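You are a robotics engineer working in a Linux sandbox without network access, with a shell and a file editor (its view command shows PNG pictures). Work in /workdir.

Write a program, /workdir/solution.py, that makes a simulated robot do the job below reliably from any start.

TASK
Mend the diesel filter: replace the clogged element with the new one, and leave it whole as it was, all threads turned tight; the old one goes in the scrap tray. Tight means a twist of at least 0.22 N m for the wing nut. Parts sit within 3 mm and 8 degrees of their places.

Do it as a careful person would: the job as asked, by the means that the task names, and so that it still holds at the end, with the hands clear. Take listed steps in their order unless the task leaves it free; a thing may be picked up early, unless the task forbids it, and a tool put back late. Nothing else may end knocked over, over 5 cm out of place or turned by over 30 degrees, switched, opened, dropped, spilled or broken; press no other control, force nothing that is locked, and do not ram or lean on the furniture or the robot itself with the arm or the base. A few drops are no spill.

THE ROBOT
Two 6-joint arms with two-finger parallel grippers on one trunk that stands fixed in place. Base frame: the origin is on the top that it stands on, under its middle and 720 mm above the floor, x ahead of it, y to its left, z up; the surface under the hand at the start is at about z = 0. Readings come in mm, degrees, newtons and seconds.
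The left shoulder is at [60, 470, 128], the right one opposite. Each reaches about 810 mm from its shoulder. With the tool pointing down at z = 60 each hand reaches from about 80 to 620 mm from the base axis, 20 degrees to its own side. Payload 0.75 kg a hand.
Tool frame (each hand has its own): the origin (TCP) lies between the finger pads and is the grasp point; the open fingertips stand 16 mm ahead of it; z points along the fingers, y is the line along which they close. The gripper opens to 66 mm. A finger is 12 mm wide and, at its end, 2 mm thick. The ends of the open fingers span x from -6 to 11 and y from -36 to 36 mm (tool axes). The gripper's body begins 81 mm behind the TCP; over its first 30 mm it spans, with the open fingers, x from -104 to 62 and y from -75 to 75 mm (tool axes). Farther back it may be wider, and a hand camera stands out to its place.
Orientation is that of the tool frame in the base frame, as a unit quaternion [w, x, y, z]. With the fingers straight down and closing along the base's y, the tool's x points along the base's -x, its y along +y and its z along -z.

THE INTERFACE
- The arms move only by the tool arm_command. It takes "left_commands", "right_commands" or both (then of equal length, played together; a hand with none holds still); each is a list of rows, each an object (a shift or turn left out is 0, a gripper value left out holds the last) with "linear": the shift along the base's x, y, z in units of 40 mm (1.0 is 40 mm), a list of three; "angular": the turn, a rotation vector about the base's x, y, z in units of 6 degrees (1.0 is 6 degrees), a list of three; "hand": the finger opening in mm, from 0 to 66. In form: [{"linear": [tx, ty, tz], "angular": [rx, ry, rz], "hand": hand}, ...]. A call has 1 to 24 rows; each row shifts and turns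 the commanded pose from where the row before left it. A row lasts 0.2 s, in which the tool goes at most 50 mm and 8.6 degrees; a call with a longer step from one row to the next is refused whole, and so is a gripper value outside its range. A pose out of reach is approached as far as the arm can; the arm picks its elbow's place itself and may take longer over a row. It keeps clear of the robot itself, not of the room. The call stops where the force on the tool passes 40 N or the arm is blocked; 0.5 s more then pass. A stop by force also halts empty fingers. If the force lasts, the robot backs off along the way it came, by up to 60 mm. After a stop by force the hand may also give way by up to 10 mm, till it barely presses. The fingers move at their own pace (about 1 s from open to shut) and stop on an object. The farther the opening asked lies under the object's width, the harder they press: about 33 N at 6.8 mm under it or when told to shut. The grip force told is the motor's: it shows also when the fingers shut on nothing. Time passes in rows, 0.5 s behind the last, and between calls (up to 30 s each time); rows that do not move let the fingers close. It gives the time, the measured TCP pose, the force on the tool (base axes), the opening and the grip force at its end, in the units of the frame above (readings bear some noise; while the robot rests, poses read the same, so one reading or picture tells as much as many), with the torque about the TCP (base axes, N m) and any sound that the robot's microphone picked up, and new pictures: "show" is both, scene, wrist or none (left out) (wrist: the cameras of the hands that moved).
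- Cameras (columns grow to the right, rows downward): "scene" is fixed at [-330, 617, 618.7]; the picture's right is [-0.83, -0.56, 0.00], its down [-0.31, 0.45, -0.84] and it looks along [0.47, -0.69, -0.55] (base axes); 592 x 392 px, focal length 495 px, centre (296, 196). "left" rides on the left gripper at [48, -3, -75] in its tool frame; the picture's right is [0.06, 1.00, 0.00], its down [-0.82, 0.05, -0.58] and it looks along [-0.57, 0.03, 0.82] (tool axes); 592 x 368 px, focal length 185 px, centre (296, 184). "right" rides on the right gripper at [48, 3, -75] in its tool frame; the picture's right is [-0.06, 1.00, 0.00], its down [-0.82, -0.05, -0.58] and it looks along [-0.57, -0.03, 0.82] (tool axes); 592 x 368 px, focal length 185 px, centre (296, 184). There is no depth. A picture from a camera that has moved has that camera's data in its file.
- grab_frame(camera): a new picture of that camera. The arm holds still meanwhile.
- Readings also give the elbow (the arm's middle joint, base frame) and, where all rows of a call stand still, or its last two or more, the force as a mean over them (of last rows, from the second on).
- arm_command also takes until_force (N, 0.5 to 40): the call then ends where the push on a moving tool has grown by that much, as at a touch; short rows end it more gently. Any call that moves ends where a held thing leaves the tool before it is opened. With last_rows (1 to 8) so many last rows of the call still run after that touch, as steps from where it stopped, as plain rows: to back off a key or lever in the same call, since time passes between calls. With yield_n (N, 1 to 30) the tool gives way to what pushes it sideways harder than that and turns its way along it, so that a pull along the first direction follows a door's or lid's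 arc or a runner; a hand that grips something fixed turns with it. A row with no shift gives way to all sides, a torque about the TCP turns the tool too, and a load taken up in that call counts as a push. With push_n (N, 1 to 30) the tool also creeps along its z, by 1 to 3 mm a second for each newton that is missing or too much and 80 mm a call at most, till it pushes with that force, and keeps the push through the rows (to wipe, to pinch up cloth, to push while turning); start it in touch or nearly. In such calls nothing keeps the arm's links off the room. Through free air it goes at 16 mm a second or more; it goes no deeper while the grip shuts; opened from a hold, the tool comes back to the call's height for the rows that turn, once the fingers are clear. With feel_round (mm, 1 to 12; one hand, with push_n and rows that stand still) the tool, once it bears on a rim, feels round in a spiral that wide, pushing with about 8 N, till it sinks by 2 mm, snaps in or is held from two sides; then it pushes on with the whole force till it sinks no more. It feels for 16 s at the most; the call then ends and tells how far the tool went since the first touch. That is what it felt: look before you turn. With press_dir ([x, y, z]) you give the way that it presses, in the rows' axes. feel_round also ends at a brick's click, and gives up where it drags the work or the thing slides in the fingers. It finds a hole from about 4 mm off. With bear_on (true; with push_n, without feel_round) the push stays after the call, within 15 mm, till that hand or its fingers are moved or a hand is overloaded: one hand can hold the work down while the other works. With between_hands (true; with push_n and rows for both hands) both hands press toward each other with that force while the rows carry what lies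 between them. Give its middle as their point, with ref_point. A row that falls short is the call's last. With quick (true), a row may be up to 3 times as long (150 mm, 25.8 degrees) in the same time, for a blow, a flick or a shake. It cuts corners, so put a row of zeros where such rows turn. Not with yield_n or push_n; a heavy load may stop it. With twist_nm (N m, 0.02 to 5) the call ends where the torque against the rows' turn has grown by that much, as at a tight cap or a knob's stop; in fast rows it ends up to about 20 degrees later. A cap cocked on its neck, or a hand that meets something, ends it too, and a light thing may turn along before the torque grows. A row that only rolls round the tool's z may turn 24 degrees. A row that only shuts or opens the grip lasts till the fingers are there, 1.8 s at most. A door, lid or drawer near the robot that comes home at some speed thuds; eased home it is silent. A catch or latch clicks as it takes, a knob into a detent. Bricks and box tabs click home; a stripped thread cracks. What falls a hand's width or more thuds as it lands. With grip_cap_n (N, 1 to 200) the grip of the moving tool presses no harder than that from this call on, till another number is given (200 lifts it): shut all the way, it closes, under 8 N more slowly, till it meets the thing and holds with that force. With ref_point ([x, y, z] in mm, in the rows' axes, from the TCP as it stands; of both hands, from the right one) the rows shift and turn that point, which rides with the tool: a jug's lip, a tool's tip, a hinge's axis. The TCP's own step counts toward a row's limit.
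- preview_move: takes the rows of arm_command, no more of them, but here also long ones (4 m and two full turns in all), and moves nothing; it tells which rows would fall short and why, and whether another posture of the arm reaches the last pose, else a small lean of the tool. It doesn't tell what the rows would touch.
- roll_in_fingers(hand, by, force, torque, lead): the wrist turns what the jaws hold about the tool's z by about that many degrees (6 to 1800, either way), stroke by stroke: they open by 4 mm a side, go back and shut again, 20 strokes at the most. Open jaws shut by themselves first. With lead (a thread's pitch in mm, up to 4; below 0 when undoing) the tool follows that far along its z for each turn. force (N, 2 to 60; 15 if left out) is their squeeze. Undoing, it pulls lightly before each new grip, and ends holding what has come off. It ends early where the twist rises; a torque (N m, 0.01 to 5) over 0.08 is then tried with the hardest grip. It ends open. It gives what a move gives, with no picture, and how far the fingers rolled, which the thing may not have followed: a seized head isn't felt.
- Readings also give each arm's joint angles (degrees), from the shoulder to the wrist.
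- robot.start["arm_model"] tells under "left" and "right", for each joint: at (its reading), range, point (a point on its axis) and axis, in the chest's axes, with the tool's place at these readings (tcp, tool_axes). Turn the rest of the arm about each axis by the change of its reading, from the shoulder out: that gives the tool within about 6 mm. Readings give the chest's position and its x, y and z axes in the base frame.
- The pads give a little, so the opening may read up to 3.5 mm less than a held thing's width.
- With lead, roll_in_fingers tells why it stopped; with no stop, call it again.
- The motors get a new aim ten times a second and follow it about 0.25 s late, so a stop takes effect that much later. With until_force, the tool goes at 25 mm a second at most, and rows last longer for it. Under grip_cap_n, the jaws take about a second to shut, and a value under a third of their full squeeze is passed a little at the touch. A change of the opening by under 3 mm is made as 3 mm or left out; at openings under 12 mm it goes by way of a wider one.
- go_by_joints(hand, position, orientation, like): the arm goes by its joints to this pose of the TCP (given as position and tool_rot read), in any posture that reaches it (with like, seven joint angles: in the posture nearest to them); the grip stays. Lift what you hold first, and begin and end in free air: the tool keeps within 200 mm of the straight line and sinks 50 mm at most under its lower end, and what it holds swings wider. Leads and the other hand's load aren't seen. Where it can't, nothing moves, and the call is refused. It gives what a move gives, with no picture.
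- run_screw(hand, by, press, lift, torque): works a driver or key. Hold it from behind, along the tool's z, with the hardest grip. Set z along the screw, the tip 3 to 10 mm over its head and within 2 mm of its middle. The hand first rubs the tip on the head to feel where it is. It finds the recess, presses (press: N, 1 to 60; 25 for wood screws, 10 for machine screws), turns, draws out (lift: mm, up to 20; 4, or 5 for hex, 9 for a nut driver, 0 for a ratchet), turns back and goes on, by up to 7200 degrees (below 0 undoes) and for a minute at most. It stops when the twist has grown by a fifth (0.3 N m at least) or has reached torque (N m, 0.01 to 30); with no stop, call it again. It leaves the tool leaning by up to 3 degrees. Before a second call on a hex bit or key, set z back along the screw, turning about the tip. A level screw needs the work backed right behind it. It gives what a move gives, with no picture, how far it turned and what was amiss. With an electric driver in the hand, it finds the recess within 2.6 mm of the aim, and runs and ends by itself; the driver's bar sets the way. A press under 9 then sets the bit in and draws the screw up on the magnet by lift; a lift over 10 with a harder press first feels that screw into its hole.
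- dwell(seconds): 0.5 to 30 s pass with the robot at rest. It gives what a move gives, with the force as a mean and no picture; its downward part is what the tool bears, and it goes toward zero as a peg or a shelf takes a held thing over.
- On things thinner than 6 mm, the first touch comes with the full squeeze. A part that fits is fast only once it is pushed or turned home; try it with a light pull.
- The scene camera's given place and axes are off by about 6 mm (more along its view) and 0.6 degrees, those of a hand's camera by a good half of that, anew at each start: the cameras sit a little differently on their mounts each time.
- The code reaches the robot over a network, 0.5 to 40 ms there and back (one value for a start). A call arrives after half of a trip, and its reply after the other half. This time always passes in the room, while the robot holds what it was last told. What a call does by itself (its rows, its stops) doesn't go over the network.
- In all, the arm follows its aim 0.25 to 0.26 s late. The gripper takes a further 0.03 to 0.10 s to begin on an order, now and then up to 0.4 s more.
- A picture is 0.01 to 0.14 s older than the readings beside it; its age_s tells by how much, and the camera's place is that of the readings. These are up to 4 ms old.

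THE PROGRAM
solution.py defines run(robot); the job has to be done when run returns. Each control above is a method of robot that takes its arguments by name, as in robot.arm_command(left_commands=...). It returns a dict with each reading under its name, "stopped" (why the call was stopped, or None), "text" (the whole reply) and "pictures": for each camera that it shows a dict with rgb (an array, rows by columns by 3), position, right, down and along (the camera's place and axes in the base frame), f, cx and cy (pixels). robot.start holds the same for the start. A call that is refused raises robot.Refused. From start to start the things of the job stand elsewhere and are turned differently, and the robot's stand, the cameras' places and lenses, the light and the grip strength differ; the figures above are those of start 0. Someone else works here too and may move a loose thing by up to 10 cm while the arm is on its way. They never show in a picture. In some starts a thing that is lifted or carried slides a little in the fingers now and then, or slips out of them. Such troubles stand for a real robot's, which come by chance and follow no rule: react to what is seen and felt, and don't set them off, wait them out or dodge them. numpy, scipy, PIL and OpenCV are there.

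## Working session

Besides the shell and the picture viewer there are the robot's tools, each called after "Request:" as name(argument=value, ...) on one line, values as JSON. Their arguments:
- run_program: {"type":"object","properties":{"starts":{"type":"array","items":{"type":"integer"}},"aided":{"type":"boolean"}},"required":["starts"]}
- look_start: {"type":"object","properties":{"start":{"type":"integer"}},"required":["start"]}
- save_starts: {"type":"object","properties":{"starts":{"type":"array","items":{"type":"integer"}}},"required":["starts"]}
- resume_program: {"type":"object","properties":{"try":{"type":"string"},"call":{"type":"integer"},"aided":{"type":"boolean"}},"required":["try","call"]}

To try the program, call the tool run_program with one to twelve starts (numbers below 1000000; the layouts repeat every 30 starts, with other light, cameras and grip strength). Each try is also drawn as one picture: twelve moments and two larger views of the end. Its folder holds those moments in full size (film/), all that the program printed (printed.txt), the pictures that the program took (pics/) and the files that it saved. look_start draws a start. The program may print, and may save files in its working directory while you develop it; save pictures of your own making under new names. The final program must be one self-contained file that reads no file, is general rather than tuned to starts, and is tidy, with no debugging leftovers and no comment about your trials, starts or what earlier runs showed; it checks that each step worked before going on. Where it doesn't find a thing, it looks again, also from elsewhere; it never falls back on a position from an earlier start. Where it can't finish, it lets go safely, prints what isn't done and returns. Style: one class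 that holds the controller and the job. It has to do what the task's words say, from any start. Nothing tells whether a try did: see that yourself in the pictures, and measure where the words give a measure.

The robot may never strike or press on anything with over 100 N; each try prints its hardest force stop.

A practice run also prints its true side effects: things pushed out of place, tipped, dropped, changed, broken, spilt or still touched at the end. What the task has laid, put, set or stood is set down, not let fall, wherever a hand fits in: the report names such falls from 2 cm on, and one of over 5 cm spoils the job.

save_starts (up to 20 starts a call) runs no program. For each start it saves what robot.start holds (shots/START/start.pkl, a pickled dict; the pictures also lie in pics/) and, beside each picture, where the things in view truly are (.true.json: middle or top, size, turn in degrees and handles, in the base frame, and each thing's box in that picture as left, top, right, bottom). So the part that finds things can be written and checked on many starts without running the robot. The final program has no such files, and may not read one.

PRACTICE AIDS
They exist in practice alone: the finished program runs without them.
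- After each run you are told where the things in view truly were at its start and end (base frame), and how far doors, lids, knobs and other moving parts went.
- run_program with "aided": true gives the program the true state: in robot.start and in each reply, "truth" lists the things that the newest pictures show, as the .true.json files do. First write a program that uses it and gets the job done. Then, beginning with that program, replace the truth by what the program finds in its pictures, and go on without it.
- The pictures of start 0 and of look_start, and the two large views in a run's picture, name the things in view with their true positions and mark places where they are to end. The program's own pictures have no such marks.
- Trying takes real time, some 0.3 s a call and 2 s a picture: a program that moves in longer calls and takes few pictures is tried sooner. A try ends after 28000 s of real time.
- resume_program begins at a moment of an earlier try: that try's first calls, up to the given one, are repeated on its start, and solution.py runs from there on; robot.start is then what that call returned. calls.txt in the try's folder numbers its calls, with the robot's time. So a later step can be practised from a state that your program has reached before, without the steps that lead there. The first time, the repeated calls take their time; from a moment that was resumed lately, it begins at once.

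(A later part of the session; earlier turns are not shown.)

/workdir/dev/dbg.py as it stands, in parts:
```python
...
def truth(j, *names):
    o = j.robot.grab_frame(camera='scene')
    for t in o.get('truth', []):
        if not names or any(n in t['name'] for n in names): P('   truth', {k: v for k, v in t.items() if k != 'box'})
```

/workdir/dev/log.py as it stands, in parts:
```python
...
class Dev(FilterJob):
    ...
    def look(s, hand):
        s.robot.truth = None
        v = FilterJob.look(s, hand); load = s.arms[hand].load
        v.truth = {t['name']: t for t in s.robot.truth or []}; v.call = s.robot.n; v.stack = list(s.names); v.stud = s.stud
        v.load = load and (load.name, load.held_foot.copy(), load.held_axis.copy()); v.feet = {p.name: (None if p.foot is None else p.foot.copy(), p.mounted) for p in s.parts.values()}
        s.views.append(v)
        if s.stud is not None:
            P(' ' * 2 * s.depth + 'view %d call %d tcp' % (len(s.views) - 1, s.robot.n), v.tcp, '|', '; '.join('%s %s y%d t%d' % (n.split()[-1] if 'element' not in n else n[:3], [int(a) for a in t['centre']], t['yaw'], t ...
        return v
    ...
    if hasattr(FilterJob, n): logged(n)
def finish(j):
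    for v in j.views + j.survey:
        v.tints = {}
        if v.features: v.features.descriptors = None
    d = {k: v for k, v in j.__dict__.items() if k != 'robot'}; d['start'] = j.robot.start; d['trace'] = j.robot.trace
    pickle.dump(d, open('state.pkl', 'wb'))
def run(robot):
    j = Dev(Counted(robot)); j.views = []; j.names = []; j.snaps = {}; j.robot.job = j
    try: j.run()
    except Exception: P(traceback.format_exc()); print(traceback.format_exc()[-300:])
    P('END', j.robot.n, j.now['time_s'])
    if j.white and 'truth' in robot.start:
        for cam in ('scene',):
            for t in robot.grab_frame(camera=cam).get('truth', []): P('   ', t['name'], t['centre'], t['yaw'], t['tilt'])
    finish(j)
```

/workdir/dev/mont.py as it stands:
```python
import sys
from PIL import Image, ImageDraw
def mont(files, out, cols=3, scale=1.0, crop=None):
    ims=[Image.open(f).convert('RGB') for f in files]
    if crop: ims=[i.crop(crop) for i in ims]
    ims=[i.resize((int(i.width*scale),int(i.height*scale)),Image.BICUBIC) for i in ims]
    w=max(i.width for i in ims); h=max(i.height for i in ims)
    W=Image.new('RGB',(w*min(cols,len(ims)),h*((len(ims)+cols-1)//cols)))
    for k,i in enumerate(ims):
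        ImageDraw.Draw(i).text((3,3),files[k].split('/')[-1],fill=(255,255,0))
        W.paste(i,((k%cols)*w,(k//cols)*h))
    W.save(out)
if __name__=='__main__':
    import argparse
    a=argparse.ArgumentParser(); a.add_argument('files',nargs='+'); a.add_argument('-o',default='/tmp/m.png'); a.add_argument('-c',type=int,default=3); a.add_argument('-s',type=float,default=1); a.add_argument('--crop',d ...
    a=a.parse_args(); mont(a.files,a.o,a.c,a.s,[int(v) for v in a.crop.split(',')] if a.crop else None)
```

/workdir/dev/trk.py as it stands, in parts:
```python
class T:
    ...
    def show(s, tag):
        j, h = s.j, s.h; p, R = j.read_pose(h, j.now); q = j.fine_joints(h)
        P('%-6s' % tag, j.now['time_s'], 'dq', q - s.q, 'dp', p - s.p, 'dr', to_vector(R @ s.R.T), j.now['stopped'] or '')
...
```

```bash
cd /workdir && python3 - <<'E'
p='dev/log.py'; s=open(p).read()
a=s.index("    if j.white and 'truth'"); 
s=s[:a]+"    finish(j)\n"
s=s.replace("[int(a) for a in t['centre']], t['yaw'], t['tilt']) for n, t in v.truth.items() if any(","[int(a) for a in t['centre']], t['yaw'], t['tilt']) for n, t in v.truth.items() if 'centre' in t and any(")
open(p,'w').write(s)
E
cat > dev/show.sh <<'E'
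#!/bin/bash
# show.sh run from-pattern [width]
awk -v pat="$2" '$0 ~ pat {on=1} on' /workdir/runs/$1/out.txt | cut -c1-${3:-170} | sed -E 's/ +/ /g; s/ \]/]/g; s/\[ /[/g; s/-> None//'
E
chmod +x dev/show.sh; dev/show.sh 035_start6 'mount .new' 150 | grep -v -E '^ *(view|fit_stud|turn_nut|> grip_nut|grip_nut)' 
```

```text
> mount (new element) [call 323, 408 s]
 > fetch (right, new element, 0.00) [call 323, 408 s]
 spot_part (new element, [133. -190.5 9.], 8) -> ([133. -190.5 9.], 0.94) 
 fit_part (new element, [133. -190.5 9.]) -> ([132.82 -190.46 9.], 0.84) 
 > grasp (right, new element, R) [call 329, 419 s]
 poise (right, [132.82 -190.46 91.], R)  | n2 at [132.68 -190.7 91.88] F [0.7, 0.5, 3.0] w 61.6 g 0 miss [-0.15 -0.24 0.88]
 sink (right, 60.00) -> False | n3 at [132.35 -190.42 59.49] F [0.2, 0.5, 2.3] w 61.6 g 0
 shut_on (right, new element)  | n1 at [132.25 -190.77 58.43] F [0.5, 1.5, 5.5] w 42.3 g 25
 > thread_on (right, R) [call 335, 427 s]
 fit_held (view, new element) -> ([-2.53 -0.16 50.48], [0.03 0. -1.], 0.81) 
 poise (right, [144.61 -26.15 196.54], R)  | n8 at [145.07 -25.84 197.58] F [1.7, 8.6, 2.2] w 42.3 g 24 miss [0.46 0.31 1.05]
 sink (right, 188.54) -> False | n10 at [145.15 -25.92 187.54] F [1.5, 9.0, 2.6] w 42.3 g 25
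 sink (right, 99.54) -> False | n8 at [144.84 -25.82 99.04] F [0.2, 1.4, 1.5] w 42.3 g 25
 sink (right, 85.54) -> True | n11 at [144.16 -26.55 89.73] F [0.7, 4.2, 9.2] w 42.3 g 24
 thread_on -> 39.20 
 let_go (right)  | n2 at [143.76 -26.83 89.71] F [-0.4, 0.8, 0.0] w 62.2 g 0
> mount (spring) [call 378, 470 s]
 > fetch (right, spring, 0) [call 378, 470 s]
 spot_part (spring, [248.04 -120.34 0.], 8) -> ([250.14 -119.64 0.], 0.60) 
 fit_part (spring, [250.14 -119.64 0.]) -> ([249.08 -119.12 0.], 0.68) 
 > grasp (right, spring, R) [call 383, 478 s]
 poise (right, [249.08 -119.12 41.], R)  | n4 at [248.91 -118.74 41.87] F [-0.2, 0.6, 2.2] w 34.2 g 0 miss [-0.17 0.38 0.87]
 sink (right, 21.00) -> False | n2 at [249.61 -119.66 21.29] F [0.3, 1.3, 2.1] w 34.2 g 0
 shut_on (right, spring)  | n1 at [249.91 -119.67 21.19] F [0.4, 0.9, 6.1] w 15.4 g 24
 > thread_on (right, R) [call 390, 486 s]
 fit_held (view, spring) -> ([-0.75 0.13 21.29], [0. 0. -1.], 0.69) 
 poise (right, [144.47 -25.8 167.29], R)  | n2 at [144.57 -25.8 166.39] F [1.4, 8.8, 0.6] w 15.4 g 25 miss [0.1 -0. -0.91]
 sink (right, 159.29) -> False | n7 at [144.45 -26.18 159.4] F [-0.5, -2.5, -0.4] w 15.4 g 25
 sink (right, 130.29) -> False | n3 at [144.7 -25.01 129.85] F [-0.7, 1.5, 1.6] w 15.4 g 24
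 sink (right, 116.29) -> True | n10 at [144.75 -26.05 121.79] F [0.0, -1.1, 8.2] w 15.4 g 25
 thread_on -> 100.49 
 let_go (right)  | n2 at [144.63 -25.4 121.52] F [1.5, 7.7, -0.5] w 34.4 g 0
> mount (cover) [call 418, 513 s]
 > fetch (left, cover, 4.00) [call 418, 513 s]
 spot_part (cover, [44.78 143.66 0.], 8) -> ([44.78 143.66 0.], 0.82) 
 fit_part (cover, [44.78 143.66 0.]) -> ([45.04 144. 0.], 0.80) 
 > grasp (left, cover, R) [call 424, 523 s]
 poise (left, [45.04 144. 116.], R)  | n10 at [44.09 143.81 115.8] F [-0.2, -1.6, 2.4] w 66.1 g 0 miss [-0.95 -0.19 -0.2]
 sink (left, 70.00) -> False | n5 at [45.54 144.64 69.26] F [-0.4, -2.0, 2.5] w 66.1 g 0
 shut_on (left, cover)  | n1 at [45.45 144.54 69.16] F [0.1, -3.4, 5.6] w 56.6 g 24
 > thread_on (left, R) [call 440, 541 s]
 fit_held (view, cover) -> ([4.04 0.05 66.68], [-0.05 0. -1.], 0.80) 
 poise (left, [144.81 -26.44 209.79], R)  | n10 at [146.14 -26.36 205.84] F [1.5, -12.7, 1.9] w 56.6 g 25 miss [1.33 0.08 -3.96]
 sink (left, 142.79) -> False | n3 at [146.98 -24.52 142.51] F [0.3, -4.1, -0.1] w 56.6 g 25
 poise (left, [144.81 -26.44 131.79], R)  | n10 at [144.71 -26.26 132.72] F [2.3, -10.4, 0.1] w 56.6 g 25 miss [-0.1 0.18 0.93]
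 sink (left, 123.79) -> False | n5 at [144.03 -24.08 122.77] F [-0.9, 5.0, -1.3] w 56.6 g 25
 sink (left, 115.79) -> False | n2 at [144.5 -25.68 115.67] F [-0.4, -0.9, 2.6] w 56.6 g 25
 sink (left, 101.79) -> True | n8 at [144.54 -25.78 109.07] F [-1.4, -0.2, 8.0] w 56.6 g 24
 thread_on -> 42.27 
 let_go (left)  | n2 at [144.35 -25.05 108.16] F [1.2, -7.4, -0.1] w 66.1 g 0
> mount (washer) [call 484, 587 s]
 > fetch (left, washer, 0) [call 484, 587 s]
 spot_part (washer, [236.28 107.82 0.], 8) -> ([235.58 109.22 0.], 0.87) 
 fit_part (washer, [235.58 109.22 0.]) -> ([236.23 108.35 0.], 0.97) 
 > grasp (left, washer, R) [call 489, 594 s]
 poise (left, [236.23 108.35 25.], R)  | n10 at [237.35 108.45 25.19] F [0.5, -0.9, 2.2] w 40.0 g 0 miss [1.12 0.1 0.19]
 sink (left, 21.00) -> False | n1 at [237.58 108.07 20.78] F [0.3, -0.7, 2.2] w 40.0 g 0
 sink (left, 11.00) -> True | n6 at [237.44 108.39 16.07] F [0.8, -1.4, 10.3] w 40.0 g 0
 shut_on (left, washer)  | n1 at [237.73 108.46 17.08] F [2.2, -4.7, -0.9] w 21.3 g 25
 > thread_on (left, R) [call 508, 613 s]
 fit_held (view, washer) -> ([0.49 0.09 17.38], [-0. 0. -1.], 0.77) 
 poise (left, [144.25 -25.66 163.38], R)  | n10 at [144.2 -26.62 165.45] F [1.4, -7.9, 1.6] w 21.3 g 25 miss [-0.05 -0.97 2.06]
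 sink (left, 155.38) -> True | n5 at [144.7 -26.45 164.65] F [2.4, -8.9, 2.3] w 21.3 g 25
 fit_held (view, washer) -> ([0.21 0.24 17.48], [-0.01 0. -1.], 0.80) 
 poise (left, [145.55 -25.66 163.38], R)  | n4 at [145.22 -25.95 163.67] F [1.5, -7.3, 2.2] w 21.3 g 25 miss [-0.33 -0.29 0.29]
 sink (left, 155.38) -> False | n10 at [145.51 -25.76 155.35] F [0.9, -6.6, 1.5] w 21.3 g 25
 sink (left, 160.38) -> False | n0 at [145.51 -25.76 155.35] F [0.9, -6.6, 1.5] w 21.3 g 25
 sink (left, 146.38) -> True | n5 at [145.41 -25.98 151.35] F [1.6, -6.0, 9.8] w 21.3 g 25
 thread_on -> 133.97 
 let_go (left)  | n2 at [145.53 -25.67 151.51] F [-2.4, 5.7, -1.4] w 40.3 g 0
> screw_on_nut (right) [call 551, 653 s]
 > fetch (right, wing nut, 0) [call 551, 653 s]
 spot_part (wing nut, [-4.36 -203.43 0.], 8) -> ([-3.66 -202.73 0.], 0.89) 
 fit_part (wing nut, [-3.66 -202.73 0.]) -> ([-3.24 -202.91 0.], 0.97) 
 wing_direction ([-3.24 -202.91 0.]) -> (-33.80, 0.99) 
 > grasp (right, wing nut, R) [call 557, 663 s]
 poise (right, [-3.24 -202.91 43.], R)  | n8 at [-2.94 -203.51 42.54] F [-0.5, 0.5, 2.4] w 58.5 g 0 miss [0.3 -0.6 -0.46]
 sink (right, 22.50) -> False | n3 at [-3.63 -202.83 22.24] F [0.0, 1.1, 2.5] w 58.5 g 0
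 shut_on (right, wing nut)  | n1 at [-3.44 -203.24 21.36] F [0.3, -0.4, 7.9] w 42.6 g 25
 > thread_on (right, R) [call 569, 676 s]
 fit_held (view, wing nut) -> ([-0.01 -0.26 21.77], [-0.02 0. -1.], 0.90) 
 poise (right, [144.27 -26.03 167.77], R)  | n10 at [144.48 -25.36 165.65] F [1.3, 1.8, 2.9] w 42.6 g 25 miss [0.21 0.68 -2.12]
 sink (right, 159.77) -> True | n3 at [143.89 -25.27 163.04] F [0.3, 3.7, 11.0] w 42.6 g 25
 thread_on -> 141.27 
 nut_is_free (right) -> False | n2 at [144.01 -26.06 162.33] F [2.0, 6.5, -3.7] w 42.6 g 24
 wing_direction ([144.57 -26.15 142.5]) -> (10.35, 0.80) 
 poise (right, [144.57 -26.15 165.], R)  | n10 at [144.57 -26.56 163.94] F [1.1, 7.3, 1.2] w 57.7 g 0 miss [-0. -0.41 -1.06]
 shut_on (right, wing nut)  | n1 at [144.17 -26.48 163.39] F [1.6, 7.2, 1.1] w 42.8 g 25
 twist 0.04 lag -0.77 yaw 56.3 w 42.8 0.04
 twist 0.04 lag -0.77 yaw 56.3 w 42.8 0.04
 twist 0.03 lag -1.21 yaw 11.8 w 42.8 0.03
 twist 0.03 lag -1.21 yaw 11.8 w 42.8 0.03
 twist 0.04 lag -0.81 yaw -33.7 w 42.8 0.04
 twist 0.04 lag -0.81 yaw -33.7 w 42.8 0.04
 twist 0.04 lag -0.91 yaw -78.6 w 42.8 0.04
 twist 0.04 lag -0.91 yaw -78.6 w 42.8 0.04
 wing_direction ([144.35 -26.37 141.88]) -> (11.47, 0.79) 
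 poise (right, [144.35 -26.37 164.38], R)  | n4 at [143.83 -26.45 165.6] F [1.3, 7.1, 1.9] w 57.7 g 0 miss [-0.52 -0.08 1.23]
 shut_on (right, wing nut)  | n1 at [144.12 -26.32 164.59] F [1.2, 7.2, 0.5] w 43.4 g 24
 twist 0.02 lag -1.00 yaw 57.3 w 43.4 0.02
 twist 0.02 lag -1.00 yaw 57.3 w 43.4 0.02
 twist 0.04 lag -0.51 yaw 11.9 w 43.4 0.04
 twist 0.04 lag -0.51 yaw 11.9 w 43.4 0.04
 twist 0.07 lag -0.89 yaw -32.9 w 43.4 0.07
 twist 0.07 lag -0.89 yaw -32.9 w 43.4 0.07
 twist 0.06 lag -0.53 yaw -78.2 w 43.4 0.06
 twist 0.06 lag -0.53 yaw -78.2 w 43.4 0.06
 twist 0.04 lag -0.79 yaw -79.4 w 43.4 0.04
 twist 0.04 lag -0.79 yaw -79.4 w 43.4 0.04
 wing_direction ([144.27 -26.72 141.25]) -> (10.11, 0.81) 
 poise (right, [144.27 -26.72 163.75], R)  | n6 at [144.49 -27.25 163.] F [-0.2, 4.5, 0.7] w 57.4 g 0 miss [0.22 -0.54 -0.74]
 shut_on (right, wing nut)  | n1 at [144.36 -27.27 163.05] F [1.5, 6.1, 4.1] w 43.1 g 25
 twist 0.05 lag -0.67 yaw 56.5 w 43.1 0.05
 twist 0.05 lag -0.67 yaw 56.5 w 43.1 0.05
 twist 0.05 lag -0.97 yaw 11.8 w 43.1 0.05
 twist 0.05 lag -0.97 yaw 11.8 w 43.1 0.05
 twist 0.07 lag -0.78 yaw -33.5 w 43.1 0.07
 twist 0.07 lag -0.78 yaw -33.5 w 43.1 0.07
 twist 0.04 lag -1.11 yaw -78.1 w 43.1 0.04
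 twist 0.04 lag -1.11 yaw -78.1 w 43.1 0.04
 wing_direction ([144.16 -27.76 140.62]) -> (11.87, 0.79) 
 poise (right, [144.16 -27.76 163.12], R)  | n4 at [144.76 -27.75 163.39] F [2.5, 7.4, 1.6] w 58.0 g 0 miss [0.6 0.01 0.27]
 shut_on (right, wing nut)  | n1 at [143.99 -27.96 162.99] F [0.7, 8.2, 1.3] w 43.4 g 24
 twist 0.03 lag -1.21 yaw 58.0 w 43.4 0.03
 twist 0.03 lag -1.21 yaw 58.0 w 43.4 0.03
 twist 0.06 lag -1.16 yaw 13.0 w 43.4 0.06
 twist 0.06 lag -1.16 yaw 13.0 w 43.4 0.06
 twist 0.05 lag -1.22 yaw -32.0 w 43.4 0.05
 twist 0.05 lag -1.22 yaw -32.0 w 43.4 0.05
 twist 0.05 lag -0.81 yaw -77.4 w 43.4 0.05
 twist 0.05 lag -0.81 yaw -77.4 w 43.4 0.05
 twist 0.01 lag -0.60 yaw -79.4 w 43.4 0.01
 twist 0.01 lag -0.60 yaw -79.4 w 43.4 0.01
 wing_direction ([144.14 -28.02 139.99]) -> (9.70, 0.78) 
 poise (right, [144.14 -28.02 162.49], R)  | n6 at [144.62 -27.94 162.72] F [-0.5, 0.8, 0.5] w 57.4 g 0 miss [0.48 0.08 0.23]
 shut_on (right, wing nut)  | n1 at [143.96 -28.51 161.33] F [-0.9, -0.2, 0.5] w 43.1 g 26
 twist 0.07 lag -0.90 yaw 56.3 w 43.1 0.07
 twist 0.07 lag -0.90 yaw 56.3 w 43.1 0.07
 twist 0.07 lag -0.99 yaw 11.4 w 43.1 0.07
 twist 0.07 lag -0.99 yaw 11.4 w 43.1 0.07
 twist 0.04 lag -1.00 yaw -33.6 w 43.1 0.04
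 twist 0.04 lag -1.00 yaw -33.6 w 43.1 0.04
 twist 0.06 lag -1.15 yaw -78.4 w 43.1 0.06
 twist 0.06 lag -1.15 yaw -78.4 w 43.1 0.06
 wing_direction ([144.13 -27.91 139.36]) -> (11.20, 0.77) 
 poise (right, [144.13 -27.91 161.86], R)  | n10 at [145.34 -28.17 162.98] F [2.0, 7.3, 1.4] w 58.0 g 0 miss [1.21 -0.26 1.11]
 shut_on (right, wing nut)  | n1 at [144.08 -27.87 162.05] F [1.4, 8.1, 1.5] w 43.4 g 25
 twist 0.08 lag -0.89 yaw 57.5 w 43.4 0.08
 twist 0.08 lag -0.89 yaw 57.5 w 43.4 0.08
 twist 0.04 lag -1.19 yaw 12.8 w 43.4 0.04
 twist 0.04 lag -1.19 yaw 12.8 w 43.4 0.04
 twist 0.07 lag -1.20 yaw -32.2 w 43.4 0.07
 twist 0.07 lag -1.20 yaw -32.2 w 43.4 0.07
 twist 0.04 lag -1.14 yaw -77.2 w 43.4 0.04
 twist 0.04 lag -1.14 yaw -77.2 w 43.4 0.04
 twist 0.05 lag -1.42 yaw -78.6 w 43.4 0.05
 twist 0.05 lag -1.42 yaw -78.6 w 43.4 0.05
 wing_direction ([144.09 -27.99 138.73]) -> (9.91, 0.78) 
 poise (right, [144.09 -27.99 161.23], R)  | n10 at [143.17 -28.75 162.16] F [0.0, 1.7, 0.7] w 57.4 g 0 miss [-0.92 -0.76 0.93]
 shut_on (right, wing nut)  | n1 at [144.17 -28.93 161.89] F [0.9, 4.9, 5.9] w 43.4 g 26
 twist 0.03 lag -0.82 yaw 92.0 w 43.4 0.03
 twist 0.06 lag -0.74 yaw 81.9 w 43.4 0.06
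 twist 0.06 lag -0.76 yaw 72.0 w 43.4 0.06
 twist 0.04 lag -1.11 yaw 62.3 w 43.4 0.04
 twist 0.03 lag -0.87 yaw 52.2 w 43.4 0.03
 twist 0.04 lag -0.86 yaw 42.2 w 43.4 0.04
 twist 0.07 lag -0.96 yaw 32.3 w 43.4 0.07
 twist 0.03 lag -0.93 yaw 22.2 w 43.4 0.03
 twist 0.04 lag -0.95 yaw 12.2 w 43.4 0.04
 twist 0.07 lag -1.26 yaw 2.5 w 43.4 0.07
 twist 0.05 lag -1.10 yaw -7.7 w 43.4 0.05
 twist 0.07 lag -1.18 yaw -17.7 w 43.4 0.07
 twist 0.05 lag -1.15 yaw -27.6 w 43.4 0.05
 twist 0.02 lag -0.97 yaw -37.8 w 43.4 0.02
 twist 0.06 lag -0.76 yaw -48.0 w 43.4 0.06
 twist 0.07 lag -1.02 yaw -57.8 w 43.4 0.07
 twist 0.08 lag -0.82 yaw -68.0 w 43.4 0.08
 twist 0.04 lag -0.95 yaw -77.9 w 43.4 0.04
 twist 0.04 lag -0.72 yaw -79.5 w 43.4 0.04
 wing_direction ([144.01 -28.21 138.1]) -> (8.53, 0.82) 
 poise (right, [144.01 -28.21 160.6], R)  | n8 at [144.18 -27.6 159.5] F [0.0, 0.7, 2.8] w 57.4 g 0 miss [0.17 0.61 -1.1]
 shut_on (right, wing nut)  | n1 at [143.77 -28.2 158.63] F [-1.1, -2.6, 2.6] w 42.8 g 25
 twist 0.06 lag -0.52 yaw 91.1 w 42.8 0.06
 twist 0.07 lag -0.62 yaw 81.2 w 42.8 0.07
 twist 0.03 lag -0.71 yaw 71.3 w 42.8 0.03
 twist 0.06 lag -0.71 yaw 61.3 w 42.8 0.06
 twist 0.06 lag -0.61 yaw 51.2 w 42.8 0.06
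 twist 0.05 lag -1.01 yaw 41.5 w 42.8 0.05
 twist 0.06 lag -0.67 yaw 31.2 w 42.8 0.06
 twist 0.06 lag -0.78 yaw 21.3 w 42.8 0.06
 twist 0.05 lag -0.80 yaw 11.3 w 42.8 0.05
 twist 0.06 lag -0.92 yaw 1.5 w 42.8 0.06
 twist 0.04 lag -0.93 yaw -8.5 w 42.8 0.04
 twist 0.04 lag -0.92 yaw -18.6 w 42.8 0.04
 twist 0.05 lag -0.66 yaw -28.9 w 42.8 0.05
 twist 0.07 lag -1.18 yaw -38.4 w 42.8 0.07
 twist 0.18 lag -1.94 yaw -47.6 w 42.8 0.18
 twist 0.23 lag -2.20 yaw -55.0 w 42.6 0.23
 twist 0.34 lag -2.27 yaw -60.5 w 42.6 0.34
 twist 0.34 lag -2.88 yaw -62.4 w 42.6 0.34
 twist 0.37 lag -2.62 yaw -65.1 w 42.6 0.37
 let_go (right)  | n2 at [143.82 -27.48 157.55] F [0.5, 1.5, 0.1] w 57.7 g 0
screw_on_nut -> 0.32 
END 757 876.2
 filter head [152.0, -25.0, 72.0] 115.0 0
 filter cover [151.0, -25.0, 87.0] 114.0 0
 copper washer [152.0, -25.0, 135.0] 123.0 0
 wing nut [152.0, -25.0, 147.0] -155.0 0
 clogged element [163.0, 218.0, 34.0] 127.0 0
```

```bash
cd /workdir && echo == 15; dev/show.sh 035_start15 'strip .washer' 330 | grep -v -E '^ *(fit_stud|turn_nut|> grip_nut|grip_nut|File|r = f|try)' | awk '/strip \(cover/{s=1} /mount \(cover/{s=0} !s' | head -60 | cut -c1-260; echo == 3; dev/show.sh 035_start3 'mount .cover' 330 | head -22 | cut -c1-260; echo == 11;  dev/show.sh 035_start11 'mount .washer' 330 | grep -v twist | head -50 | cut -c1-300
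```

```text
== 15
> strip (washer) [call 188, 244 s]
 plan_parking (washer) -> (left, 0, [368. 216. 0.], R) 
 > take_off (left, washer, 0) [call 188, 244 s]
 view 29 call 192 tcp [241.63 5.41 190.09] | head [236, 1, 72] y-81 t0; new [138, 183, 39] y-130 t0; cover [236, 1, 87] y-81 t0; washer [236, 1, 136] y-81 t0; nut [268, 174, 11] y38 t0
 > grasp (left, washer, R) [call 192, 252 s]
 poise (left, [242.03 5.78 159.], R)  | n8 at [241.9 5.41 160.43] F [3.1, -7.2, 1.5] w 39.9 g 0 miss [-0.13 -0.37 1.43]
 sink (left, 150.00) -> False | n1 at [241.87 5.46 147.39] F [0.9, -2.5, 2.5] w 39.9 g 0
 shut_on (left, washer)  | n1 at [241.69 6.56 147.1] F [-1.7, 3.9, 0.7] w 21.4 g 33
 view 30 call 205 tcp [241.85 6.73 189.5] | head [236, 1, 72] y-81 t0; new [138, 183, 39] y-130 t0; cover [236, 1, 87] y-81 t0; washer [236, 0, 178] y-87 t0; nut [268, 174, 11] y38 t0
 fit_held (view, washer) -> ([-1.86 0.1 14.06], [-0.04 0. -1.], 0.89) 
 > set_down (left, [368. 216. 0.], R) [call 205, 265 s]
 sink (left, 8.06) -> True | n7 at [365.88 216.62 14.75] F [-1.8, 1.1, 10.6] w 21.3 g 33
 let_go (left)  | n2 at [365.79 216.63 14.95] F [3.4, -2.0, -1.9] w 40.3 g 0
> mount (cover) [call 410, 513 s]
 > fetch (right, cover, 6.00) [call 410, 513 s]
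 view 41 call 416 tcp [296.97 -167.32 144.35] | head [236, 1, 72] y-81 t0; new [236, 0, 70] y-79 t0; spring [237, -1, 110] y-79 t0; cover [289, -172, 47] y-97 t0; washer [364, 210, 2] y-44 t0; nut [268, 174, 11] y38 t0; clo [116, -193, 34] y-71 t0
 spot_part (cover, [297.17 -167.58 0.], 8) -> ([297.17 -167.58 0.], 0.81) 
 fit_part (cover, [297.17 -167.58 0.]) -> ([296.67 -167.49 0.], 0.80) 
 > grasp (right, cover, R) [call 416, 522 s]
 poise (right, [296.67 -167.49 116.], R)  | n4 at [296.9 -167.36 116.63] F [0.0, 0.2, 3.4] w 65.9 g 0 miss [0.23 0.13 0.63]
 sink (right, 70.00) -> False | n4 at [297.28 -167.6 69.98] F [1.7, 0.4, 2.9] w 65.9 g 0
 shut_on (right, cover)  | n1 at [297.17 -167.92 68.74] F [0.0, 1.3, 6.6] w 56.4 g 33
 > thread_on (right, R) [call 425, 534 s]
 view 42 call 429 tcp [240.74 4.1 223.28] | head [236, 1, 72] y-81 t0; new [236, 0, 70] y-79 t0; spring [237, -1, 110] y-79 t0; cover [234, 0, 202] y-79 t1; washer [364, 210, 2] y-44 t0; nut [268, 174, 11] y38 t0; clo [116, -193, 34] y-71 t0
 fit_held (view, cover) -> ([6.61 0.29 67.02], [-0.09 0. -1.], 0.86) 
 poise (right, [242.87 6.07 210.34], R)  | n4 at [242.6 7.26 208.94] F [4.9, 12.5, 3.0] w 56.4 g 33 miss [-0.27 1.19 -1.4]
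 sink (right, 143.34) -> False | n4 at [241.81 7.11 142.51] F [0.5, 2.0, 1.4] w 56.4 g 32
 poise (right, [242.87 6.07 132.34], R)  | n2 at [243.08 6.06 132.33] F [1.9, 7.3, 0.5] w 56.4 g 33 miss [0.2 -0.02 -0.01]
 sink (right, 124.34) -> True | n4 at [242.98 5.95 130.24] F [0.4, -0.1, 9.1] w 56.4 g 33
 view 43 call 446 tcp [243.16 4.6 132.84] | head [236, 1, 72] y-81 t0; new [236, 0, 70] y-79 t0; spring [237, -1, 110] y-79 t0; cover [236, 0, 112] y-79 t2; washer [364, 210, 2] y-44 t0; nut [268, 174, 11] y38 t0; clo [116, -193, 34] y-71 t0
 fit_held (view, cover) -> ([7.17 0.39 66.12], [-0.09 0. -1.], 0.82) 
 poise (right, [244.17 6.07 132.34], R)  | n2 at [244.01 6.37 132.89] F [0.5, 1.4, 0.9] w 56.4 g 32 miss [-0.17 0.3 0.55]
 sink (right, 124.34) -> True | n4 at [243.72 6.12 130.58] F [-1.0, 0.7, 10.2] w 56.4 g 33
 view 44 call 455 tcp [243.25 4.94 134.25] | head [236, 1, 72] y-81 t0; new [236, 0, 70] y-79 t0; spring [237, -1, 110] y-79 t0; cover [236, 0, 113] y-80 t1; washer [364, 210, 2] y-44 t0; nut [268, 174, 11] y38 t0; clo [116, -193, 34] y-71 t0
 fit_held (view, cover) -> ([6.65 0.39 65.94], [-0.08 0. -1.], 0.88) 
 poise (right, [241.57 6.07 132.34], R)  | n4 at [241.74 5.89 131.32] F [2.9, 8.4, 0.0] w 56.4 g 33 miss [0.16 -0.18 -1.02]
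 sink (right, 124.34) -> False | n6 at [242.29 5.53 124.48] F [0.4, -0.2, 1.8] w 56.4 g 33
 sink (right, 116.34) -> False | n1 at [242.44 5.2 115.58] F [0.3, 2.9, 0.6] w 56.4 g 33
 sink (right, 102.34) -> True | n8 at [242.46 5.4 109.] F [0.3, 1.1, 7.3] w 56.4 g 32
 thread_on -> 41.67 
 let_go (right)  | n2 at [243.34 5.27 108.89] F [3.1, 8.4, 1.4] w 65.9 g 0
> mount (washer) [call 476, 580 s]
 > fetch (left, washer, 0) [call 476, 580 s]
 view 45 call 482 tcp [368.08 215.36 53.1] | head [236, 1, 72] y-81 t0; new [236, 0, 70] y-79 t0; cover [236, 0, 87] y-79 t0; washer [318, 272, 2] y-59 t0; nut [268, 174, 11] y38 t0
 spot_part (washer, [367.58 215.91 0.], 8) -> ([368.98 210.31 0.], 0.08) 
Traceback (most recent call last):
<run_path>.Trouble: the washer is not where it was

END 482 590.2
 filter head [236.0, 1.0, 72.0] -81.0 0
 filter cover [236.0, 0.0, 87.0] -79.0 0
 copper washer [318.0, 272.0, 2.0] -59.0 0
== 3
> mount (cover) [call 445, 565 s]
 > fetch (right, cover, 8.00) [call 445, 565 s]
 view 41 call 451 tcp [223.58 -107.18 144.88] | head [126, 41, 72] y-104 t0; new [126, 40, 70] y159 t0; spring [126, 39, 110] y-106 t0; cover [228, -107, 47] y-122 t0; washer [178, 265, 2] y-83 t0; nut [214, 180, 11] y14 t0
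 spot_part (cover, [223.76 -107.32 0.], 8) -> ([223.76 -107.32 0.], 0.79) 
 fit_part (cover, [223.76 -107.32 0.]) -> ([224.02 -107.97 0.], 0.83) 
 > grasp (right, cover, R) [call 451, 576 s]
 poise (right, [224.02 -107.97 116.], R)  | n10 at [223.01 -108.06 115.5] F [0.2, 0.8, 3.9] w 65.9 g 0 miss [-1.01 -0.09 -0.5]
 sink (right, 70.00) -> False | n4 at [224.2 -109.32 69.25] F [0.2, -0.4, 2.2] w 65.9 g 0
 shut_on (right, cover)  | n1 at [224.19 -109.32 68.95] F [-0.3, -1.9, 3.4] w 56.6 g 33
 > thread_on (right, R) [call 466, 594 s]
 view 42 call 470 tcp [121.52 39.67 223.85] | head [126, 41, 72] y-104 t0; new [126, 40, 70] y159 t0; spring [126, 39, 110] y-106 t0; cover [123, 41, 202] y-104 t0; washer [178, 265, 2] y-83 t0; nut [214, 180, 11] y14 t0
 fit_stud ([124.1 40.06]) -> ([123.94 42.75], 1.00) 
 fit_held (view, cover) -> ([7.24 0.56 66.5], [-0.12 0. -0.99], 0.78) 
 poise (right, [124.42 42.06 209.89], R)  | n6 at [123.58 42.11 209.87] F [1.1, 10.2, 1.2] w 56.6 g 32 miss [-0.84 0.05 -0.02]
 sink (right, 142.89) -> False | n6 at [122.75 41.17 141.55] F [0.0, 1.8, 1.3] w 56.6 g 33
 poise (right, [124.42 42.06 131.89], R)  | n4 at [124.15 42.3 131.91] F [0.3, 8.6, 0.2] w 56.6 g 33 miss [-0.27 0.24 0.02]
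 sink (right, 123.89) -> True | n4 at [124.28 42.24 131.73] F [0.2, -1.1, 10.6] w 56.6 g 32
 view 43 call 493 tcp [124.2 41.05 133.98] | head [126, 41, 72] y-104 t0; new [126, 40, 70] y159 t0; spring [126, 39, 110] y-106 t0; cover [126, 41, 112] y-105 t1; washer [178, 265, 2] y-83 t0; nut [214, 180, 11] y14 t0
 fit_held (view, cover) -> ([7.32 0.79 66.26], [-0.12 0. -0.99], 0.84) 
 poise (right, [125.72 42.06 131.89], R)  | n4 at [125.83 42.41 132.64] F [-0.8, -0.7, 8.9] w 56.6 g 33 miss [0.11 0.35 0.75]
 sink (right, 123.89) -> True | n2 at [125.36 42.83 132.26] F [-1.0, 0.1, 12.4] w 56.6 g 33
 view 44 call 502 tcp [126.02 42.3 133.42] | head [126, 41, 72] y-104 t0; new [126, 40, 70] y159 t0; spring [126, 40, 110] y-106 t0; cover [128, 43, 111] y-105 t0; washer [178, 265, 2] y-83 t0; nut [214, 180, 11] y14 t0
== 11
> mount (washer) [call 511, 611 s]
 > fetch (right, washer, 0) [call 511, 611 s]
 view 46 call 516 tcp [247.7 -252.32 52.98] | head [183, -6, 72] y-128 t0; new [183, -6, 70] y45 t0; spring [184, -8, 110] y-128 t0; cover [184, -6, 87] y-128 t0; washer [253, -251, 2] y-153 t0; nut [277, -153, 11] y-19 t0; clo [134, -226, 34] y-132 t0
 spot_part (washer, [248.22 -251.79 0.], 8) -> ([247.52 -252.49 0.], 0.89) 
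 fit_part (washer, [247.52 -252.49 0.]) -> ([248.21 -252.52 0.], 0.93) 
 > grasp (right, washer, R) [call 516, 619 s]
 poise (right, [248.21 -252.52 25.], R)  | n6 at [248.19 -252.91 24.45] F [0.4, -0.1, 2.6] w 40.0 g 0 miss [-0.02 -0.39 -0.55]
 sink (right, 21.00) -> False | n1 at [248.28 -252.81 21.04] F [0.0, 0.3, 2.4] w 40.0 g 0
 sink (right, 11.00) -> True | n6 at [248.07 -252.49 16.43] F [0.3, -0.4, 9.6] w 40.0 g 0
 shut_on (right, washer)  | n1 at [248.06 -251.97 16.84] F [-1.2, -2.4, 0.2] w 21.2 g 33
 > thread_on (right, R) [call 531, 633 s]
 view 47 call 535 tcp [178.43 -7.44 189.27] | head [183, -6, 72] y-128 t0; new [183, -6, 70] y45 t0; spring [184, -8, 110] y-128 t0; cover [184, -6, 87] y-128 t0; washer [182, -7, 174] y-126 t0; nut [277, -153, 11] y-19 t0
 fit_stud ([179.11 -7.3]) -> ([178.97 -7.47], 0.95) 
 fit_held (view, washer) -> ([-0.05 -0.04 17.37], [-0.02 0. -1.], 0.89) 
 poise (right, [178.91 -7.51 163.37], R)  | n8 at [178.8 -7.12 162.94] F [2.0, 8.5, 1.9] w 21.2 g 33 miss [-0.11 0.38 -0.43]
 sink (right, 155.37) -> False | n6 at [178.88 -7.4 155.62] F [1.7, 3.8, 1.5] w 21.2 g 33
 sink (right, 160.37) -> False | n0 at [178.88 -7.4 155.62] F [1.7, 3.8, 1.5] w 21.2 g 33
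 sink (right, 146.37) -> True | n8 at [178.88 -7.41 150.82] F [0.0, 2.2, 8.6] w 21.2 g 33
 thread_on -> 133.45 
 let_go (right)  | n2 at [179.3 -7.4 150.83] F [-0.5, -3.6, 0.4] w 40.1 g 0
> screw_on_nut (right) [call 559, 661 s]
 > fetch (right, wing nut, 0) [call 559, 661 s]
 view 48 call 564 tcp [273.07 -157.04 71.56] | head [183, -6, 72] y-128 t0; new [183, -6, 70] y45 t0; spring [184, -8, 110] y-128 t0; cover [184, -6, 87] y-128 t0; washer [183, -7, 136] y-126 t0; nut [277, -153, 11] y-19 t0
 spot_part (wing nut, [272.36 -156.39 0.], 8) -> ([272.36 -154.99 0.], 0.94) 
 fit_part (wing nut, [272.36 -154.99 0.]) -> ([272.31 -154.81 0.], 1.00) 
 wing_direction ([272.31 -154.81 0.]) -> (-19.21, 1.00) 
 > grasp (right, wing nut, R) [call 564, 667 s]
 poise (right, [272.31 -154.81 43.], R)  | n2 at [272.23 -154.48 43.49] F [1.2, 0.4, 3.4] w 58.1 g 0 miss [-0.08 0.33 0.49]
 sink (right, 22.50) -> False | n2 at [272.35 -154.45 21.75] F [0.2, 1.3, 2.8] w 58.1 g 0
 shut_on (right, wing nut)  | n1 at [271.3 -154.21 21.55] F [-0.6, -1.0, 5.8] w 42.7 g 33
 > thread_on (right, R) [call 569, 674 s]
 view 49 call 573 tcp [177.32 -6.92 188.68] | head [183, -6, 72] y-128 t0; new [183, -6, 70] y45 t0; spring [184, -8, 110] y-128 t0; cover [184, -6, 87] y-128 t0; washer [183, -7, 136] y-126 t0; nut [182, -7, 178] y11 t1
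 fit_stud ([178.97 -7.47]) -> ([178.94 -7.82], 0.95) 
 fit_held (view, wing nut) -> ([0.84 -0.11 22.1], [-0.02 0. -1.], 0.80) 
 poise (right, [178.69 -7.01 168.1], R)  | n2 at [179.02 -7.12 166.96] F [1.5, 9.2, 1.1] w 42.7 g 33 miss [0.33 -0.11 -1.14]
 sink (right, 160.10) -> True | n6 at [179.19 -6.61 163.97] F [1.2, 5.2, 5.4] w 42.7 g 33
 thread_on -> 141.87 
 nut_is_free (right) -> False | n2 at [179.21 -9.53 162.81] F [1.9, 7.4, 2.0] w 42.7 g 33
 > grip_nut (right, 100.71) [call 584, 692 s]
 view 50 call 588 tcp [179.28 -9.31 162.47] | head [183, -7, 72] y-128 t0; new [183, -6, 70] y45 t0; spring [184, -9, 110] y-128 t0; cover [183, -6, 87] y-128 t0; washer [183, -8, 136] y-126 t0; nut [183, -7, 152] y-169 t0
 fit_stud ([178.94 -7.82]) -> ([179.1 -8.16], 0.95) 
 wing_direction ([179.1 -8.16 142.5]) -> (86.12, 0.91) 
 poise (right, [179.1 -8.16 165.], R)  | n8 at [178.52 -7.91 166.25] F [1.3, 7.6, 2.8] w 57.6 g 0 miss [-0.57 0.25 1.25]
Traceback (most recent call last):
 File "solution.py", line 1231, in run
 try: j.run()
 ~~~~~^^
 File "solution.py", line 1155, in run
 self.screw_on_nut(self.parts['wing nut'].hand)
 ~~~~~~~~~~~~~~~~~^^^^^^^^^^^^^^^^^^^^^^^^^^^^^
```

```bash
cd /workdir && dev/show.sh 035_start3 'mount .cover' 330 | sed -n '23,34p' | cut -c1-200; ls runs/035_start3/pics/*.png | tail -6; ls runs/035_start11/pics/*.png | tail -2; ls runs/035_start15/pics/*.png | tail -5; python3 dev/mont.py $(ls runs/035_start3/pics/*_right.png | tail -4 | head -2) $(ls runs/035_start15/pics/*_right.png | tail -3 | head -2) $(ls runs/035_start11/pics/*_right.png | tail -1) $(ls runs/035_start15/pics/*_left.png | tail -1) -c 3 -s 2 --crop 156,0,436,280
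```

```text
 fit_held (view, cover) -> ([6.28 0.98 66.58], [-0.1 0. -1.], 0.82) 
 poise (right, [123.12 42.06 131.89], R)  | n6 at [123.33 42.39 131.6] F [0.6, -1.5, 7.6] w 56.6 g 33 miss [0.21 0.33 -0.29]
 sink (right, 123.89) -> False | n5 at [123.25 41.8 124.07] F [0.0, -0.6, 2.0] w 56.4 g 33
 sink (right, 115.89) -> True | n3 at [124.09 42.23 116.61] F [-0.5, 0.1, 12.3] w 56.4 g 33
 thread_on -> 49.72 
Traceback (most recent call last):
 File "solution.py", line 1231, in run
 try: j.run()
 ~~~~~^^
 File "solution.py", line 1154, in run
 self.mount(self.parts[name])
 ~~~~~~~~~~^^^^^^^^^^^^^^^^^^
runs/035_start3/pics/467_left.png
runs/035_start3/pics/498_right.png
runs/035_start3/pics/517_right.png
runs/035_start3/pics/541_right.png
runs/035_start3/pics/550_right.png
runs/035_start3/pics/566_scene.png
runs/035_start11/pics/639_right.png
runs/035_start11/pics/650_scene.png
runs/035_start15/pics/475_right.png
runs/035_start15/pics/492_right.png
runs/035_start15/pics/501_right.png
runs/035_start15/pics/529_left.png
runs/035_start15/pics/530_scene.png
```

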